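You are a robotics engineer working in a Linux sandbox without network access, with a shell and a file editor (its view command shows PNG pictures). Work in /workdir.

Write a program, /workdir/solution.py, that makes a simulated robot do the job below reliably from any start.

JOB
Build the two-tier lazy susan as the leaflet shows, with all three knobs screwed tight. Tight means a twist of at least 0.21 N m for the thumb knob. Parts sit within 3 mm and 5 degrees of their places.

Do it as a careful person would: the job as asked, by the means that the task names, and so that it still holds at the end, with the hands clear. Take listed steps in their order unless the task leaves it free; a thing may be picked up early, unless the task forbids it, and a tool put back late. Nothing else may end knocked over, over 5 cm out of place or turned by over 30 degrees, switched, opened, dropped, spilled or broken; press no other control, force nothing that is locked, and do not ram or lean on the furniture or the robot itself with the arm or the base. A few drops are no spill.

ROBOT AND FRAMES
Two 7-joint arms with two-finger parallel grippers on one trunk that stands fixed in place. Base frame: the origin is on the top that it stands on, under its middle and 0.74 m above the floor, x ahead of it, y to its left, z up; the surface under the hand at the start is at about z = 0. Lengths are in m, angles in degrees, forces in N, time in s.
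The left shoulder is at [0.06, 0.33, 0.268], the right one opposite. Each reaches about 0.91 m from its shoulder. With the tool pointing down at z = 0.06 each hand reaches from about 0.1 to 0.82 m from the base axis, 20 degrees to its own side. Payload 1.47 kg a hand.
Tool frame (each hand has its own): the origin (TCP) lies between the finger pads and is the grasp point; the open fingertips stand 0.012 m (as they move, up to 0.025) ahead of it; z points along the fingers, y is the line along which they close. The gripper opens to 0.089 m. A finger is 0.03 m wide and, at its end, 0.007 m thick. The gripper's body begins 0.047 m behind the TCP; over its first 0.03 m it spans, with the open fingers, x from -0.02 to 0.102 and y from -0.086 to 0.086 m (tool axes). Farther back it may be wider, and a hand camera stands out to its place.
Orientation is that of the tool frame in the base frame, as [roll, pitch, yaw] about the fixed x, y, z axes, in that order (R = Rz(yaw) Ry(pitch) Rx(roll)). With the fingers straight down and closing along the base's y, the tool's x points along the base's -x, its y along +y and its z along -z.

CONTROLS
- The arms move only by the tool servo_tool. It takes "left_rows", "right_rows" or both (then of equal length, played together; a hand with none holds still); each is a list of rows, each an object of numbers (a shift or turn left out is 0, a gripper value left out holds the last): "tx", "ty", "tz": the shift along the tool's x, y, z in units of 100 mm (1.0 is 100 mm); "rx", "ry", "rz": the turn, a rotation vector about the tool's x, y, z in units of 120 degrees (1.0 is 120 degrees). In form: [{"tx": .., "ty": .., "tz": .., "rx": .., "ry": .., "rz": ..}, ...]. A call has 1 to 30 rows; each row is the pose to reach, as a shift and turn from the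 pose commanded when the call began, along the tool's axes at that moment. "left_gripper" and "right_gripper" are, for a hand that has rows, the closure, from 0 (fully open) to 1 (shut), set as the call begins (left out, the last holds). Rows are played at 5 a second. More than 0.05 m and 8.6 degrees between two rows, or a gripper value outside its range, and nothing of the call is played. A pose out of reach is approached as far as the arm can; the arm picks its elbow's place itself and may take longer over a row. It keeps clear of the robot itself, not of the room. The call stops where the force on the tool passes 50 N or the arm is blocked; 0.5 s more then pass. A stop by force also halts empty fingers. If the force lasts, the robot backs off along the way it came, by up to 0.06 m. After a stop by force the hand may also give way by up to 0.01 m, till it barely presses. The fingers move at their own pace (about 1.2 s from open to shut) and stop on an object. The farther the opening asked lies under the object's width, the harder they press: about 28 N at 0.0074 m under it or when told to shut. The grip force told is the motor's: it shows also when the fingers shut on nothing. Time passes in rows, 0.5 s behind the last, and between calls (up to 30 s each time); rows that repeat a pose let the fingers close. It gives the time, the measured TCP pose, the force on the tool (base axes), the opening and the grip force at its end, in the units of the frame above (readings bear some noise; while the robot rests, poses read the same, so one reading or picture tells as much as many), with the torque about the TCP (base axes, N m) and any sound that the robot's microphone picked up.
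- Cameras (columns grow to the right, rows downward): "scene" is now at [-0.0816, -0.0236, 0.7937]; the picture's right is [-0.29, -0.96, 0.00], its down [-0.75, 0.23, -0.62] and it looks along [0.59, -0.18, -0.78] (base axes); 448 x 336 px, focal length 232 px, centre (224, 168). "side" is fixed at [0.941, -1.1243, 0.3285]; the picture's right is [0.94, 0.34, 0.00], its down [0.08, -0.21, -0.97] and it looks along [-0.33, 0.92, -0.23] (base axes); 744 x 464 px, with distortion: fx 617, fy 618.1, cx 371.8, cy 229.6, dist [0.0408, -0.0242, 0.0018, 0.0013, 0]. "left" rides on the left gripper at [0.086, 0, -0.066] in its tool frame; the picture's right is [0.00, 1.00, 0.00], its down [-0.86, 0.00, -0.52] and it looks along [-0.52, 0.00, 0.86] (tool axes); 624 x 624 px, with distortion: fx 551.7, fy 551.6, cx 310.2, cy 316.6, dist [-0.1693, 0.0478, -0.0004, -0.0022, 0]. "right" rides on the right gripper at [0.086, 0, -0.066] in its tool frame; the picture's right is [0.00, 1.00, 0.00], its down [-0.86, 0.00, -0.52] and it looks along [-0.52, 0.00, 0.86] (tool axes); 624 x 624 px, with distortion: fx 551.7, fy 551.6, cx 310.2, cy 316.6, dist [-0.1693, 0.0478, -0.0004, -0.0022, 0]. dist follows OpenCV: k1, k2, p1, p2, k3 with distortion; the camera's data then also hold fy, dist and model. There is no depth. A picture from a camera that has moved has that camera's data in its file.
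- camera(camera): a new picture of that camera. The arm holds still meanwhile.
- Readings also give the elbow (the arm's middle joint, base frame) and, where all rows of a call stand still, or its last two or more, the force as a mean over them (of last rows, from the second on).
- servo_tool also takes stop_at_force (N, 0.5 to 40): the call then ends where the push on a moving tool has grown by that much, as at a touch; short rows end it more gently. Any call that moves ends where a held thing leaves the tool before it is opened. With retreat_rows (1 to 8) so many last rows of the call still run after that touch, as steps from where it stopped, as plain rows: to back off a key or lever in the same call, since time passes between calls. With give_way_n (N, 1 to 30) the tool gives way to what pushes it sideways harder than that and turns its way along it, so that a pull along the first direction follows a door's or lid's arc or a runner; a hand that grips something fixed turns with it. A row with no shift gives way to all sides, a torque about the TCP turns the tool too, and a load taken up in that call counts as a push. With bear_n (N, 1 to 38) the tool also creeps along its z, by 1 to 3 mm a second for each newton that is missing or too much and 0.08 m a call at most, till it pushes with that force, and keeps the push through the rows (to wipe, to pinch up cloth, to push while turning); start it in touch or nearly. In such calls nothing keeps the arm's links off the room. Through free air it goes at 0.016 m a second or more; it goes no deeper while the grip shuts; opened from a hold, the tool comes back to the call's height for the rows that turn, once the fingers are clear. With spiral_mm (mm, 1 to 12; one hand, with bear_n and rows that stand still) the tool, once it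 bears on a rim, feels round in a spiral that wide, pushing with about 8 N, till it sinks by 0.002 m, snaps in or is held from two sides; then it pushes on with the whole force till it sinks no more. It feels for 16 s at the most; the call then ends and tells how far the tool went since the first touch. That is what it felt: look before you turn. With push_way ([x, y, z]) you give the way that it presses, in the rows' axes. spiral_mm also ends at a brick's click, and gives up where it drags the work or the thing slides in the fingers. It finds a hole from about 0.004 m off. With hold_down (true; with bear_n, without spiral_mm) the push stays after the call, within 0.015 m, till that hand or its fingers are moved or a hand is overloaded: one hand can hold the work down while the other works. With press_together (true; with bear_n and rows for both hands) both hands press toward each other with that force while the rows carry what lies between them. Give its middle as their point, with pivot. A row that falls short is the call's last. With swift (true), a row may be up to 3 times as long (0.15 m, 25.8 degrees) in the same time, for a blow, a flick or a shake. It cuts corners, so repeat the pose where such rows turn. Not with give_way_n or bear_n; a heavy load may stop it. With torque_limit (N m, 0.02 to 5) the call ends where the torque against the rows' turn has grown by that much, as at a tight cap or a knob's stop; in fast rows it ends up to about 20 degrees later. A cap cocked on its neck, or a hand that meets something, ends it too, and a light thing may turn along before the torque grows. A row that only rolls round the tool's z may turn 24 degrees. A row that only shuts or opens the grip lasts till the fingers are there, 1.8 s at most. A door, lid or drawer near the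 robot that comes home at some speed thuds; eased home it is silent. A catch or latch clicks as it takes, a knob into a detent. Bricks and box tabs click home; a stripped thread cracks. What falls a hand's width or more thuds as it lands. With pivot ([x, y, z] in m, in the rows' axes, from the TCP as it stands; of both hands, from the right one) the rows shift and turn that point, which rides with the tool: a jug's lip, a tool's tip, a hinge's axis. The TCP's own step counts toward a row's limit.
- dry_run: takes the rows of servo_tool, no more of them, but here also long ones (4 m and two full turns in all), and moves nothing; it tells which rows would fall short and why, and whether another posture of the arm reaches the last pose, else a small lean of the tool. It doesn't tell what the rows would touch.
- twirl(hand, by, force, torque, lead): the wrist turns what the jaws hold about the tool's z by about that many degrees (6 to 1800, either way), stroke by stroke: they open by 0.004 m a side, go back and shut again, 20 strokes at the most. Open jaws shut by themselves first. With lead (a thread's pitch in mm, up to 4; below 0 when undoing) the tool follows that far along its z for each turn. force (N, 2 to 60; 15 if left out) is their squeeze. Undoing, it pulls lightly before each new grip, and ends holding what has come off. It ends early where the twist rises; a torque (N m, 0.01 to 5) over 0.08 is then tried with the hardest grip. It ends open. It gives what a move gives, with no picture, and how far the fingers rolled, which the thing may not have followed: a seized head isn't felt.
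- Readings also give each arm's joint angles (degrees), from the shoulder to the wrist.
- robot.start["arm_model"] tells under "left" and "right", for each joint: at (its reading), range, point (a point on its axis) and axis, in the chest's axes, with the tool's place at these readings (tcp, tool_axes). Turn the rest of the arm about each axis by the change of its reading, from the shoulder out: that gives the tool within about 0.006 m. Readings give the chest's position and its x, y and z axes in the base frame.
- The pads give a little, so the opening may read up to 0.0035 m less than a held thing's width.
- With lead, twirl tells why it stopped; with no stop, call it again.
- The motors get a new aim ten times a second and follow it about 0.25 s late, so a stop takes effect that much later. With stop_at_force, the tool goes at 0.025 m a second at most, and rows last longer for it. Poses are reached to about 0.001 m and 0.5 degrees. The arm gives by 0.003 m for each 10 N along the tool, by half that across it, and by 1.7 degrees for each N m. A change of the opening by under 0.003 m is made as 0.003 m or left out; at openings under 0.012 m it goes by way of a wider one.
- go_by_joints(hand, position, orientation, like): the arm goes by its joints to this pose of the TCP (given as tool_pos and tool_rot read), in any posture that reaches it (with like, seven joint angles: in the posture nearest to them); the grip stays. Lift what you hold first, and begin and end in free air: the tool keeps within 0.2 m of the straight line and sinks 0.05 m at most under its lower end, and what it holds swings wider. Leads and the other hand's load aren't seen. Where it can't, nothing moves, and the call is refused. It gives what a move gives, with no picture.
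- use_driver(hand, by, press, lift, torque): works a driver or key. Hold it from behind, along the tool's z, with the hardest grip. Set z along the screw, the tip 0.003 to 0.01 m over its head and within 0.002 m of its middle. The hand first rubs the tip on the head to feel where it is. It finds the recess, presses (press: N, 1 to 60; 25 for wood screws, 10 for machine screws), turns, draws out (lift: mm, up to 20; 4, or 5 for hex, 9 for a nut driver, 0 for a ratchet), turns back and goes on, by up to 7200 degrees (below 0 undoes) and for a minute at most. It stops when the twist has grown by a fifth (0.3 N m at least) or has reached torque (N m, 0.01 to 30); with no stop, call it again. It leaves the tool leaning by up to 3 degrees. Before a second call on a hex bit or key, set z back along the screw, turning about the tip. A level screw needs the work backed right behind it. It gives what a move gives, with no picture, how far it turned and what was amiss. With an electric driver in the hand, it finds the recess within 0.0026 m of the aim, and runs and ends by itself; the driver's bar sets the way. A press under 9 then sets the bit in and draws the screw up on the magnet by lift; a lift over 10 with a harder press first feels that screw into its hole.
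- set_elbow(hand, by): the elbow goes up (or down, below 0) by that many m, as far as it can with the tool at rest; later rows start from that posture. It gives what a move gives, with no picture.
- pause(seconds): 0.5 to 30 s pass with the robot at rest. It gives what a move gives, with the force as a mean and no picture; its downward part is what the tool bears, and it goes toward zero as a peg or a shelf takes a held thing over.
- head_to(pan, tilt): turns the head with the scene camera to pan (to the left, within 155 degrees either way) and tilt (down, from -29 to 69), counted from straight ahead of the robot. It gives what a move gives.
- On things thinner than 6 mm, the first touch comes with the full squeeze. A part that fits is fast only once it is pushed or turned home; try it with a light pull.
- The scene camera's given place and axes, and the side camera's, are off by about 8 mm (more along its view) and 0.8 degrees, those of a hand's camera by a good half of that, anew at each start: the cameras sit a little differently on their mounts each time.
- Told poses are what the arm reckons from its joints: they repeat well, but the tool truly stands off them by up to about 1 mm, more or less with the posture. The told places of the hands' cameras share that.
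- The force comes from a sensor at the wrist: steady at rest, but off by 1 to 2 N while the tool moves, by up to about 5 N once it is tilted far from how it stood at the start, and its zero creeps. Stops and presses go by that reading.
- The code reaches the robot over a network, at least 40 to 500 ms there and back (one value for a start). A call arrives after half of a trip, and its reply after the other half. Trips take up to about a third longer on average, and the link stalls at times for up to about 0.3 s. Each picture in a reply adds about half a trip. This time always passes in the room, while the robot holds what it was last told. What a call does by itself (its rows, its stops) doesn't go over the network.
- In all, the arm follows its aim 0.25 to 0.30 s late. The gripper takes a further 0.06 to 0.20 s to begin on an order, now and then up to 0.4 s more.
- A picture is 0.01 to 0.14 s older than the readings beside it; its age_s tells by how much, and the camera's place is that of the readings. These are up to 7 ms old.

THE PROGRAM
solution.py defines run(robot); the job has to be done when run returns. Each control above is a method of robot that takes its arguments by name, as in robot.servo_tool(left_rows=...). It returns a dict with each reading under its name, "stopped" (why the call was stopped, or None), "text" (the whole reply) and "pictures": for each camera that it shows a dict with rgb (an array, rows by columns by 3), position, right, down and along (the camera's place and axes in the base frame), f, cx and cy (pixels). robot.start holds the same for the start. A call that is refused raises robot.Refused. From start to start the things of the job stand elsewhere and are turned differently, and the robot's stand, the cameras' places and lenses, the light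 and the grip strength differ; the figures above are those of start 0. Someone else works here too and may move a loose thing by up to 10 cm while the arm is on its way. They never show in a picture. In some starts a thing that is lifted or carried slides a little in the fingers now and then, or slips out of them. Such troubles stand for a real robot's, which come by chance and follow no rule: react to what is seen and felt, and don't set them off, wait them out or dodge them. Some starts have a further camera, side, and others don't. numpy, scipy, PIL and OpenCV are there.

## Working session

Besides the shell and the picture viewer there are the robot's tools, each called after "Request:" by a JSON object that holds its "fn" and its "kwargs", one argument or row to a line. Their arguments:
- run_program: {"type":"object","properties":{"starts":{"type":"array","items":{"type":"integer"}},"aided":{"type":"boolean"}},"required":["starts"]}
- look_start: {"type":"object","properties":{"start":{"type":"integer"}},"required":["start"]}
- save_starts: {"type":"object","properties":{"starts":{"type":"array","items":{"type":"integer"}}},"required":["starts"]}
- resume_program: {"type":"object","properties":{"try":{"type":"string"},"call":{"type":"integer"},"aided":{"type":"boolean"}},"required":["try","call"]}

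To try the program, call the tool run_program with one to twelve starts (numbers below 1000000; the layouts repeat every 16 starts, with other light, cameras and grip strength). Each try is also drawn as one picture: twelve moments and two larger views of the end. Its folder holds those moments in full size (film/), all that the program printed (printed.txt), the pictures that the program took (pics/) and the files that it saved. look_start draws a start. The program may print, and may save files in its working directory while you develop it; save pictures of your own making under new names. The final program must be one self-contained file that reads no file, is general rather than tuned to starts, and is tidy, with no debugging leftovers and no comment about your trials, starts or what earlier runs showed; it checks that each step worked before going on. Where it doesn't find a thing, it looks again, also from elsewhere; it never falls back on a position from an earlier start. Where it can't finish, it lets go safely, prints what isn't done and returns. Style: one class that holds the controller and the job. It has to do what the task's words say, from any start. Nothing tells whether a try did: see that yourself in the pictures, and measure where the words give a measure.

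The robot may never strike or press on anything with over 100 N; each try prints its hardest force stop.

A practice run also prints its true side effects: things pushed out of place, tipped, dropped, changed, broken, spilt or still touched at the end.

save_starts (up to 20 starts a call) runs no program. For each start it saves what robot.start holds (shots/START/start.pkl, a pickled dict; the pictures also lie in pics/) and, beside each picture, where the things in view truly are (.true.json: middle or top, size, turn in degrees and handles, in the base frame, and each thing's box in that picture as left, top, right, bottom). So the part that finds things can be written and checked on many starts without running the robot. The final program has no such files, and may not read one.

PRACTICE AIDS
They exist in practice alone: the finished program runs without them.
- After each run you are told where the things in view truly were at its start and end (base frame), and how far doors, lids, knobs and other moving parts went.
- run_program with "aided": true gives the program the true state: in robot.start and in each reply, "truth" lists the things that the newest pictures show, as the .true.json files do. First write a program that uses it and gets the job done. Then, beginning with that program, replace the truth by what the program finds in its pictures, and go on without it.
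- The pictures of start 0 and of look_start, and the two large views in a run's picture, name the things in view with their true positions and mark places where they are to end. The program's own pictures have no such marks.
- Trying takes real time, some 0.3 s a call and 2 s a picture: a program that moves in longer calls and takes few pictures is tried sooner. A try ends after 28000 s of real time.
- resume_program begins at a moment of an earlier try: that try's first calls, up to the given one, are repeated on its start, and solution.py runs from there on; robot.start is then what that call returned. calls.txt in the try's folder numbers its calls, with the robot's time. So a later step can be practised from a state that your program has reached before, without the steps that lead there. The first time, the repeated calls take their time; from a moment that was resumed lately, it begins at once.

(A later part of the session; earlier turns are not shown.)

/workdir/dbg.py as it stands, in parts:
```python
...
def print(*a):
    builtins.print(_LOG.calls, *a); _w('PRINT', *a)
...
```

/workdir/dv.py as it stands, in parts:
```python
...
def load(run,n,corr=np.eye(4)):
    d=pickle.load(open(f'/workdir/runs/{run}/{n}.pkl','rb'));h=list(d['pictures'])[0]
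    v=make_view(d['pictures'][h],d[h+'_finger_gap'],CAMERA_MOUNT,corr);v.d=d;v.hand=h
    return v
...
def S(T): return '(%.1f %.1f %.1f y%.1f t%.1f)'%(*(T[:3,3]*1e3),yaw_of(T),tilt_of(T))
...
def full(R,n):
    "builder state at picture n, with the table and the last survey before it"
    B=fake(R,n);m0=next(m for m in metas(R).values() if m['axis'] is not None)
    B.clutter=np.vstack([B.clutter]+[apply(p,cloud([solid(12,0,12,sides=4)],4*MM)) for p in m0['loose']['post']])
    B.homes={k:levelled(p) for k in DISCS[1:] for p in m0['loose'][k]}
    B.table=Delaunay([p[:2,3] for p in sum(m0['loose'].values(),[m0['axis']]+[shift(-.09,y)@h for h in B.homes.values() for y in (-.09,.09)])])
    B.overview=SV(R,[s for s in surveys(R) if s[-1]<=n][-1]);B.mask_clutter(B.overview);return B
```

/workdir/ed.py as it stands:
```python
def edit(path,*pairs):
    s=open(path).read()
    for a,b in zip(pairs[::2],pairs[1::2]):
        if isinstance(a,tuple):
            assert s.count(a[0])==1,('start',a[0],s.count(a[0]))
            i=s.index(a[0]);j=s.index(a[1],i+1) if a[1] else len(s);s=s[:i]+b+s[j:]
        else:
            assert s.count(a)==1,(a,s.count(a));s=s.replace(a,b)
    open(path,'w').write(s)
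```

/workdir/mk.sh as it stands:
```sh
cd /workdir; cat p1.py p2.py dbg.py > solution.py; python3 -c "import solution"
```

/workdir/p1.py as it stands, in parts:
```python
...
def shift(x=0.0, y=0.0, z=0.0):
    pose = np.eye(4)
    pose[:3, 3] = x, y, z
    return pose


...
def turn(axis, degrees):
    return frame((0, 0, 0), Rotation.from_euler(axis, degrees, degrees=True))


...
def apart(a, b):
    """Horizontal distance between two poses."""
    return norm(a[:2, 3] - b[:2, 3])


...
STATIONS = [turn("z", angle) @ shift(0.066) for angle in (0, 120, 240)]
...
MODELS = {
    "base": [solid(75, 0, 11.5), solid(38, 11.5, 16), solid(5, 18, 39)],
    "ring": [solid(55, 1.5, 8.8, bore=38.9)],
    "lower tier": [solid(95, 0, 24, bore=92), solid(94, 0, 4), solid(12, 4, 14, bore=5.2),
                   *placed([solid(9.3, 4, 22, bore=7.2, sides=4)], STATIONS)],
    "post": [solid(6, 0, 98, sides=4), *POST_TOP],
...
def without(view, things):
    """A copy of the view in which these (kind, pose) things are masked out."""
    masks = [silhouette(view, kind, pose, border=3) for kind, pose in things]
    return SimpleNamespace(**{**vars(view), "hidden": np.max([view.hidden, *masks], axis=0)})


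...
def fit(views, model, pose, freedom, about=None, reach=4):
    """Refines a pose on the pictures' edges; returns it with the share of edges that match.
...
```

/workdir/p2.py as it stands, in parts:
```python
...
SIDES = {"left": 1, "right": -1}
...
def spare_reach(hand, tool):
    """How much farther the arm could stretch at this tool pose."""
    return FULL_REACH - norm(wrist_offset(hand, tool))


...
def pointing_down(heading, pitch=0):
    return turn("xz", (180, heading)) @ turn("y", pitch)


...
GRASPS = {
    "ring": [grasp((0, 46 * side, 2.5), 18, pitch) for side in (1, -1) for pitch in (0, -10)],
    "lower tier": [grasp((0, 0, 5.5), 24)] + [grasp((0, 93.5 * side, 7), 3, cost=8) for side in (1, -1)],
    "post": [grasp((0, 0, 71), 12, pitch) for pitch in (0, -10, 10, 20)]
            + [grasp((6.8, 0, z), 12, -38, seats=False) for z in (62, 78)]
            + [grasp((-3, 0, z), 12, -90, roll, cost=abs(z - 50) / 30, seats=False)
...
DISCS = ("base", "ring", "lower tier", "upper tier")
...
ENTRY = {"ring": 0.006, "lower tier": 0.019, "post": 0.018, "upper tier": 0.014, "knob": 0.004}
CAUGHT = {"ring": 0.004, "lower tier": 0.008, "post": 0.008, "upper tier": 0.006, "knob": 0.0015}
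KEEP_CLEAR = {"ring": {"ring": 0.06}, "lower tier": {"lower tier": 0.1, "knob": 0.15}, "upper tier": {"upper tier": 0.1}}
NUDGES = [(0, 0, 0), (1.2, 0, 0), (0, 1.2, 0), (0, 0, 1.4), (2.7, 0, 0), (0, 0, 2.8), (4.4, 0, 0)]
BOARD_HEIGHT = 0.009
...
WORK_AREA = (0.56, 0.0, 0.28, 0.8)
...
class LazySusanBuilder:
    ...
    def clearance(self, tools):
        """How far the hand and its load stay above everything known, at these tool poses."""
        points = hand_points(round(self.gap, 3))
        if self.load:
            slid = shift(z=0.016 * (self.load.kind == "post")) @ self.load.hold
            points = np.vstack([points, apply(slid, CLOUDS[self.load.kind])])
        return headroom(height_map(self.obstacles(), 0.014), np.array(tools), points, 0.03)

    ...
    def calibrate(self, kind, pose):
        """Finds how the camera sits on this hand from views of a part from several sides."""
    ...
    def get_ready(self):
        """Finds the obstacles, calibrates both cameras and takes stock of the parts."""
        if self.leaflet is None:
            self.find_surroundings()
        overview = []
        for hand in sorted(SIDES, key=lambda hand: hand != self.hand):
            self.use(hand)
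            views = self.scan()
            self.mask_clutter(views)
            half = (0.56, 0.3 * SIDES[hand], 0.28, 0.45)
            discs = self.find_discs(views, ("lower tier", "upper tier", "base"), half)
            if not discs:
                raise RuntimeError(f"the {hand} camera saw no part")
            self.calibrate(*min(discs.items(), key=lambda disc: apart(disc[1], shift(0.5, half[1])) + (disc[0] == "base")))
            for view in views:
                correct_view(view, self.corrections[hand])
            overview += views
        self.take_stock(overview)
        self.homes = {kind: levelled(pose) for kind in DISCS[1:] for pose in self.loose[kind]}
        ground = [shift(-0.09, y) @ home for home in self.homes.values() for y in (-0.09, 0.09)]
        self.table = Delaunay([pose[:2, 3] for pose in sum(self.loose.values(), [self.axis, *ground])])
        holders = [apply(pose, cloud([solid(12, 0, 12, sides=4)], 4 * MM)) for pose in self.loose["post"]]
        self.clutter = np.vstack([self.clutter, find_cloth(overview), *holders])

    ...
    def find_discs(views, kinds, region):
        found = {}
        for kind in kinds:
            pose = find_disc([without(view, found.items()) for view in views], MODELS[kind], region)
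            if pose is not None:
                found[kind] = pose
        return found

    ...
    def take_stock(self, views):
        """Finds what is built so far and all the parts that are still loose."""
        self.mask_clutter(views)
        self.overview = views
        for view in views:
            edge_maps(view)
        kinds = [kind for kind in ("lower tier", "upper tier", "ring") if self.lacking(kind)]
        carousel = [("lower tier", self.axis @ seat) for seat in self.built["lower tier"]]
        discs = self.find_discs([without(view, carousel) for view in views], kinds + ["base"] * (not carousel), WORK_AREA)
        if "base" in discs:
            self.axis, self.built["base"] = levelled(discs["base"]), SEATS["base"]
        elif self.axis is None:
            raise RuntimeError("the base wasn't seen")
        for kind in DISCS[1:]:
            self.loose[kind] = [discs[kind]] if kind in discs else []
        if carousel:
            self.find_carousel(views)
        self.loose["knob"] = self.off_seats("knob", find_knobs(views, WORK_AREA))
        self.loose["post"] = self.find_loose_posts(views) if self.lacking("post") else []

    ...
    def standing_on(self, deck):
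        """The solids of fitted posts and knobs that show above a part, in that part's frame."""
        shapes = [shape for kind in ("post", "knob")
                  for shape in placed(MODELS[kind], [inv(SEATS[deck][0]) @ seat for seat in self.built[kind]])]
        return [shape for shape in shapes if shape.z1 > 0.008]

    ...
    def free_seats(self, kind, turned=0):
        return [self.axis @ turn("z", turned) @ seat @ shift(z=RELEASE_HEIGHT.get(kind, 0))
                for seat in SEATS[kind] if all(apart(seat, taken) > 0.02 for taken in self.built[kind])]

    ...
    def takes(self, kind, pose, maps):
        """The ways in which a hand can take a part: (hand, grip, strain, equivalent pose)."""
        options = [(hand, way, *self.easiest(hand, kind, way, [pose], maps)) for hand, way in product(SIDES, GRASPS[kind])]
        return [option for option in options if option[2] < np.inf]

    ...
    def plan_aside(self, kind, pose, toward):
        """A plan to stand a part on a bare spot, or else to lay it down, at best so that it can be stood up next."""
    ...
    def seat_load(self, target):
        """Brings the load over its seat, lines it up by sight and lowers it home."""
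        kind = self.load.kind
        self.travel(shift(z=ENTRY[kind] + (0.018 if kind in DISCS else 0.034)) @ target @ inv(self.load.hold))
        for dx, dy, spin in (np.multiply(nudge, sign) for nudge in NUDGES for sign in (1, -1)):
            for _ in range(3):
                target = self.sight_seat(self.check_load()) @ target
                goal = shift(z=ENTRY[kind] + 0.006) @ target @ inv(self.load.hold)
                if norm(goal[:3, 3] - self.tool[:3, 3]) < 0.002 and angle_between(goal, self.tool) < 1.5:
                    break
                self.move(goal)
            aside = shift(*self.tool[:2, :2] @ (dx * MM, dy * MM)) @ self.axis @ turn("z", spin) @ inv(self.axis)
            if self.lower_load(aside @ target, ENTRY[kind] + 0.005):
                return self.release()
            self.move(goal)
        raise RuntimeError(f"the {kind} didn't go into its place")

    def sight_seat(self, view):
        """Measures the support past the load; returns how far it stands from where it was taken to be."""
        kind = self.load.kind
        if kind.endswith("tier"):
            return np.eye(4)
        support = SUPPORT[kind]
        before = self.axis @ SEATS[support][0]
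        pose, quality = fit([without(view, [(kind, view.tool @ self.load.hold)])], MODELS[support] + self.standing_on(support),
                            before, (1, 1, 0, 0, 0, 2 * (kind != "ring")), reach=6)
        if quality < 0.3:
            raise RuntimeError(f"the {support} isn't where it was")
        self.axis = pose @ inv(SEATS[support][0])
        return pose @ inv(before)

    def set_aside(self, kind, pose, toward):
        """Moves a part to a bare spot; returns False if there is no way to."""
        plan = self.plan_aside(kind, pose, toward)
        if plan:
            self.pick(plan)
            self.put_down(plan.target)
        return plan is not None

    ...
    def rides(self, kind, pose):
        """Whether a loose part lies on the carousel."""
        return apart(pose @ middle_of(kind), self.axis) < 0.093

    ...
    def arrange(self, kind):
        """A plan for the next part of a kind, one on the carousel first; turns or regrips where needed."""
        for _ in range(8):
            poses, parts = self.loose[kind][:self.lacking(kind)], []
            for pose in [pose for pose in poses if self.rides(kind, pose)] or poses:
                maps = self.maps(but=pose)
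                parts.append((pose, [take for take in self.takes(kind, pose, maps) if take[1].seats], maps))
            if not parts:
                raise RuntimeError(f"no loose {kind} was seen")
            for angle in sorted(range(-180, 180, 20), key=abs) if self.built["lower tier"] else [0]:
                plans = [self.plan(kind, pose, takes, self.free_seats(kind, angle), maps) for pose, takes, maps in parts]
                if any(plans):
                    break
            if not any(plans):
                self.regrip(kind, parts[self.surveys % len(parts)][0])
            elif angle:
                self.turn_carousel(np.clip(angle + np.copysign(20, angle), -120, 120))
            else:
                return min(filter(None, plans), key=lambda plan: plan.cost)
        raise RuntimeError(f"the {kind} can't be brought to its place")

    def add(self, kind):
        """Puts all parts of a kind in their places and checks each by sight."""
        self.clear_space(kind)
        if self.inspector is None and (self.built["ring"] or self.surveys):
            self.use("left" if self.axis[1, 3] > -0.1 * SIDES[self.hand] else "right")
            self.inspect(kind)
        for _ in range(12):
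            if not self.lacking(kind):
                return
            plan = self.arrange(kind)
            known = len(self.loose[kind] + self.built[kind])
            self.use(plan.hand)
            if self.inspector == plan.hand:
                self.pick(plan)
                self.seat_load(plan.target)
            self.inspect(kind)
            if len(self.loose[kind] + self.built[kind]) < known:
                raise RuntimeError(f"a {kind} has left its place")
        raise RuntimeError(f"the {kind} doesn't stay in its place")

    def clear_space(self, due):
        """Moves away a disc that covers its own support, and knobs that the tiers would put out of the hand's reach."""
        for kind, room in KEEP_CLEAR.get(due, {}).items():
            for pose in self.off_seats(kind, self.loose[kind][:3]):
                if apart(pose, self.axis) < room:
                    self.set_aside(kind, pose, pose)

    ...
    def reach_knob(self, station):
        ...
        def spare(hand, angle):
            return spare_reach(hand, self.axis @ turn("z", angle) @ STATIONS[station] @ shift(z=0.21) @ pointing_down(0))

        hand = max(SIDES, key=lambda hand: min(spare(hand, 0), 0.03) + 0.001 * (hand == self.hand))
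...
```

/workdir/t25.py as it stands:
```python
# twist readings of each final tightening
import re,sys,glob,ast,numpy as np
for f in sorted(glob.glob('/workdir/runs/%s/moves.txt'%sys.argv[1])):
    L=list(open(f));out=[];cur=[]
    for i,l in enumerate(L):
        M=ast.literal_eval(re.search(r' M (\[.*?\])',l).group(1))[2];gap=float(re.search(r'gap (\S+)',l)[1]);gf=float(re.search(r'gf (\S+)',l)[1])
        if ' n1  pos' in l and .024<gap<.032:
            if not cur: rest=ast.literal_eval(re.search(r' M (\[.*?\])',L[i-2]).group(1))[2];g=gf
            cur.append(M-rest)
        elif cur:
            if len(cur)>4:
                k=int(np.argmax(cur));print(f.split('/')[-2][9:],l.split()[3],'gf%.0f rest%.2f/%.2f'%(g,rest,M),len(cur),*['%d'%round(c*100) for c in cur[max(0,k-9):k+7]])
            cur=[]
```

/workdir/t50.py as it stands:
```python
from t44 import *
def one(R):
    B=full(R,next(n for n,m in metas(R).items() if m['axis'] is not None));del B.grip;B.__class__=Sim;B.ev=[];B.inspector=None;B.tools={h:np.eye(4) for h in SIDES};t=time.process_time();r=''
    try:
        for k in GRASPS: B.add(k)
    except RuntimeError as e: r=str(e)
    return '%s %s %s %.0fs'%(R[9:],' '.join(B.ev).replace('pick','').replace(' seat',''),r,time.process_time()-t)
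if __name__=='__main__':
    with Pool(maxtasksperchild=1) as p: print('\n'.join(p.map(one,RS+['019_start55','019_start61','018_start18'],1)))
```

View /workdir/o.png

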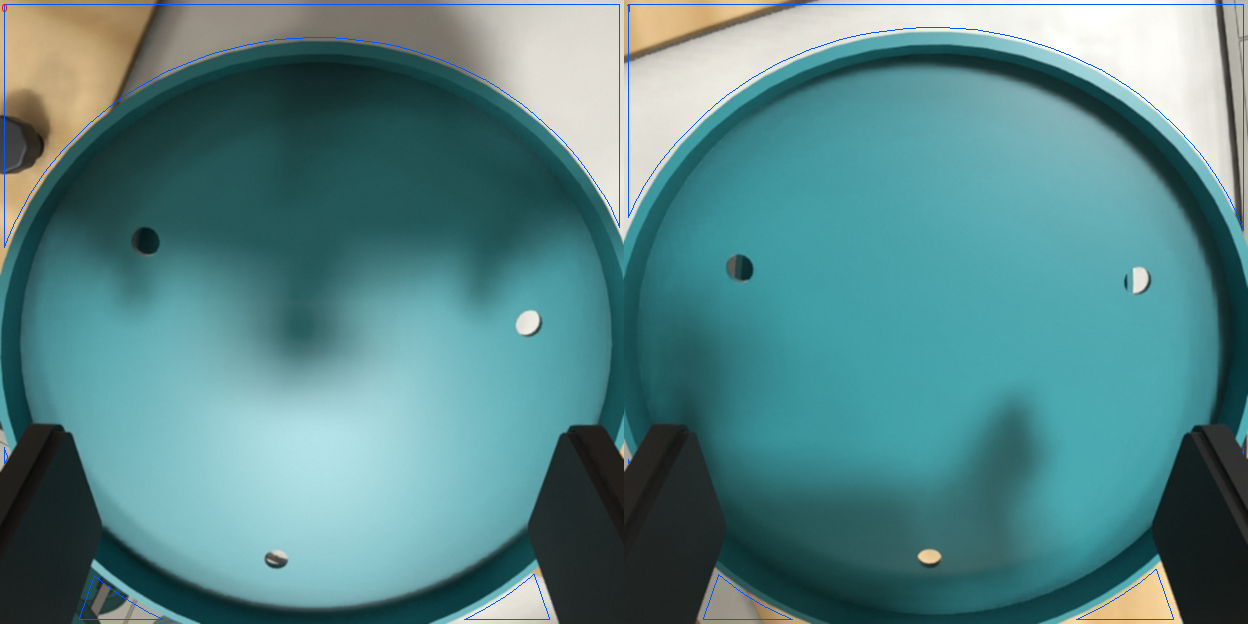

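```bash
cd /workdir && python3 - <<'E'
from ed import edit
edit('p2.py',
'''            slid = shift(z=0.016 * (self.load.kind == "post")) @ self.load.hold
''','''            slid = shift(z=SLACK.get(self.load.kind, 0)) @ self.load.hold
''',
'NUDGES = [','SLACK = {"post": 0.016, "upper tier": 0.016}\nHOVER = {"ring": 0.024, "lower tier": 0.037, "post": 0.052, "upper tier": 0.048, "knob": 0.038}\nNUDGES = [',
'shift(z=ENTRY[kind] + (0.018 if kind in DISCS else 0.034)) @ target','shift(z=HOVER[kind]) @ target',
'''                return
            plan = self.arrange(kind)
''','''                return
            self.uncover_studs()
            plan = self.arrange(kind)
''',
'''    def clear_space(self, due):''','''    def uncover_studs(self):
        """Takes off an upper tier that has missed the studs, so that they can be measured anew."""
        for pose in self.loose["upper tier"][:1]:
            if self.rides("upper tier", pose) and self.set_aside("upper tier", pose, pose):
                self.inspector = None

    def clear_space(self, due):''')
E
cat > t60.py <<'E'
from dv import *
B=full('022_start77',460);k=B.loose['upper tier'][0];p=B.plan_aside('upper tier',k,k);print(S(k),p and (round(p.cost,1),p.hand,S(p.pose@p.grasp),S(p.target)))
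E
python3 t60.py; timeout 500 python3 t50.py 2>&1 | tail -18 | cut -c1-150; python3 t25.py '022*' | tail -14 | cut -c1-200; awk 'length>120{print FILENAME":"FNR": "length}' p1.py p2.py
```

```text
(493.1 -20.2 141.9 y-45.7 t0.3) (np.float64(0.5), 'left', '(505.1 -113.0 171.6 y7.3 t179.7)', '(480.0 270.0 9.0 y-120.0 t0.0)')
38 l r r r r l l l l  2s
39 l r r r r r l l l down90 l down90 l down0 l  21s
32 l r r r r r r l l  1s
36 l r r r r l l l l  1s
63 l r r r r r r l l  2s
50 l l down0 r r r r l l l l  3s
60 l r r r r l l l r  2s
51 l r r r r r l l l  2s
17 l l l r l l l l l  1s
26 r r down0 r r r r r r l l  4s
37 l r r r r r r l l  1s
24 l r r r r l l l r  2s
9 l r r r r r r l l  2s
11 l l down0 r r r r r r l l  4s
14 l r r r r l l l l  2s
55 l r r r r r l l l down90 l down0 l  12s
61 l r r r r l l l l down90 l down0 l  10s
18 l l down0 r r r r l l l l  3s
79 r gf28 rest0.00/0.00 10 5 10 9 18 21 23 29 31 7 1
81 l gf27 rest0.02/0.02 26 -2 -1 0 1 1 1 2 0 1 2 1 0 -1
81 l gf27 rest0.02/0.01 8 19 24 25 30 16 13 6 -1
81 l gf27 rest0.02/0.03 26 2 0 2 3 1 2 3 1 3 4 3 2 3 3 0 2
81 l gf27 rest0.03/0.05 26 3 2 2 3 1 1 1 2 2 4 3 1 2 2 2 2
81 l gf27 rest0.03/0.02 8 9 15 19 24 27 30 16 2
81 l gf27 rest0.02/0.03 26 4 3 2 3 3 3 4 2 2 5 3 2 4 2 4
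81 l gf26 rest0.02/0.02 12 6 8 8 12 14 17 21 26 30 33 11 1
82 r gf28 rest-0.01/-0.01 8 12 17 20 24 28 35 10 3
82 r gf28 rest0.00/0.00 9 7 11 13 18 21 24 32 10 -1
82 r gf28 rest-0.01/-0.01 11 7 9 11 17 19 25 29 30 14 8 2
83 l gf26 rest0.00/0.00 19 10 14 18 21 27 25 27 22 25 29 29 15 12 11 10 8
83 l gf26 rest0.00/0.00 13 9 11 15 19 19 24 23 23 27 31 14 9 4
83 l gf26 rest0.01/0.00 10 11 15 20 23 22 24 25 30 10 2
p2.py:208: 121
p2.py:520: 123
p2.py:560: 122
p2.py:712: 123
p2.py:888: 127
p2.py:963: 121
p2.py:1028: 121
```

```bash
cd /workdir && python3 - <<'E'
from ed import edit
edit('p2.py',
'''KEEP_CLEAR = {"ring": {"ring": 0.06}, "lower tier": {"lower tier": 0.1, "knob": 0.15}, "upper tier": {"upper tier": 0.1}}''',
'''KEEP_CLEAR = {"ring": {"ring": 0.06}, "lower tier": {"lower tier": 0.1, "knob": 0.15},
              "upper tier": {"upper tier": 0.1}}''',
'''            self.calibrate(*min(discs.items(), key=lambda disc: apart(disc[1], shift(0.5, half[1])) + (disc[0] == "base")))
''','''            gauge = min(discs, key=lambda kind: apart(discs[kind], shift(0.5, half[1])) + (kind == "base"))
            self.calibrate(gauge, discs[gauge])
''',
'''        discs = self.find_discs([without(view, carousel) for view in views], kinds + ["base"] * (not carousel), WORK_AREA)
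''','''        kinds += [] if carousel else ["base"]
        discs = self.find_discs([without(view, carousel) for view in views], kinds, WORK_AREA)
''',
'''[pose], maps)) for hand, way in product(SIDES, GRASPS[kind])]''','''[pose], maps))
                   for hand, way in product(SIDES, GRASPS[kind])]''',
'''        pose, quality = fit([without(view, [(kind, view.tool @ self.load.hold)])], MODELS[support] + self.standing_on(support),
                            before, (1, 1, 0, 0, 0, 2 * (kind != "ring")), reach=6)
''','''        view = without(view, [(kind, view.tool @ self.load.hold)])
        freedom = (1, 1, 0, 0, 0, 2 * (kind != "ring"))
        pose, quality = fit([view], MODELS[support] + self.standing_on(support), before, freedom, reach=6)
''',
'''                plans = [self.plan(kind, pose, takes, self.free_seats(kind, angle), maps) for pose, takes, maps in parts]
''','''                seats = self.free_seats(kind, angle)
                plans = [self.plan(kind, pose, takes, seats, maps) for pose, takes, maps in parts]
''',
'''            return spare_reach(hand, self.axis @ turn("z", angle) @ STATIONS[station] @ shift(z=0.21) @ pointing_down(0))
''','''            above = self.axis @ turn("z", angle) @ STATIONS[station] @ shift(z=0.21)
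            return spare_reach(hand, above @ pointing_down(0))
''')
import ast,collections
src=open('p1.py').read()+open('p2.py').read();t=ast.parse(src)
uses=collections.Counter([n.id for n in ast.walk(t) if isinstance(n,ast.Name) and isinstance(n.ctx,ast.Load)]+[n.attr for n in ast.walk(t) if isinstance(n,ast.Attribute) and isinstance(n.ctx,ast.Load)])
print([n.name for n in ast.walk(t) if isinstance(n,ast.FunctionDef) and not uses[n.name]],{n.id for n in ast.walk(t) if isinstance(n,ast.Name) and not uses[n.id]},{n.attr for n in ast.walk(t) if isinstance(n,ast.Attribute) and not uses[n.attr]})
E
awk 'length>120{print FILENAME":"FNR": "length}' p1.py p2.py; sh mk.sh; cp p1.py p1_023.py; cp p2.py p2_023.py; python3 t60.py
```

```text
['run', '__init__'] {'_'} set()
(493.1 -20.2 141.9 y-45.7 t0.3) (np.float64(0.5), 'left', '(505.1 -113.0 171.6 y7.3 t179.7)', '(480.0 270.0 9.0 y-120.0 t0.0)')
```

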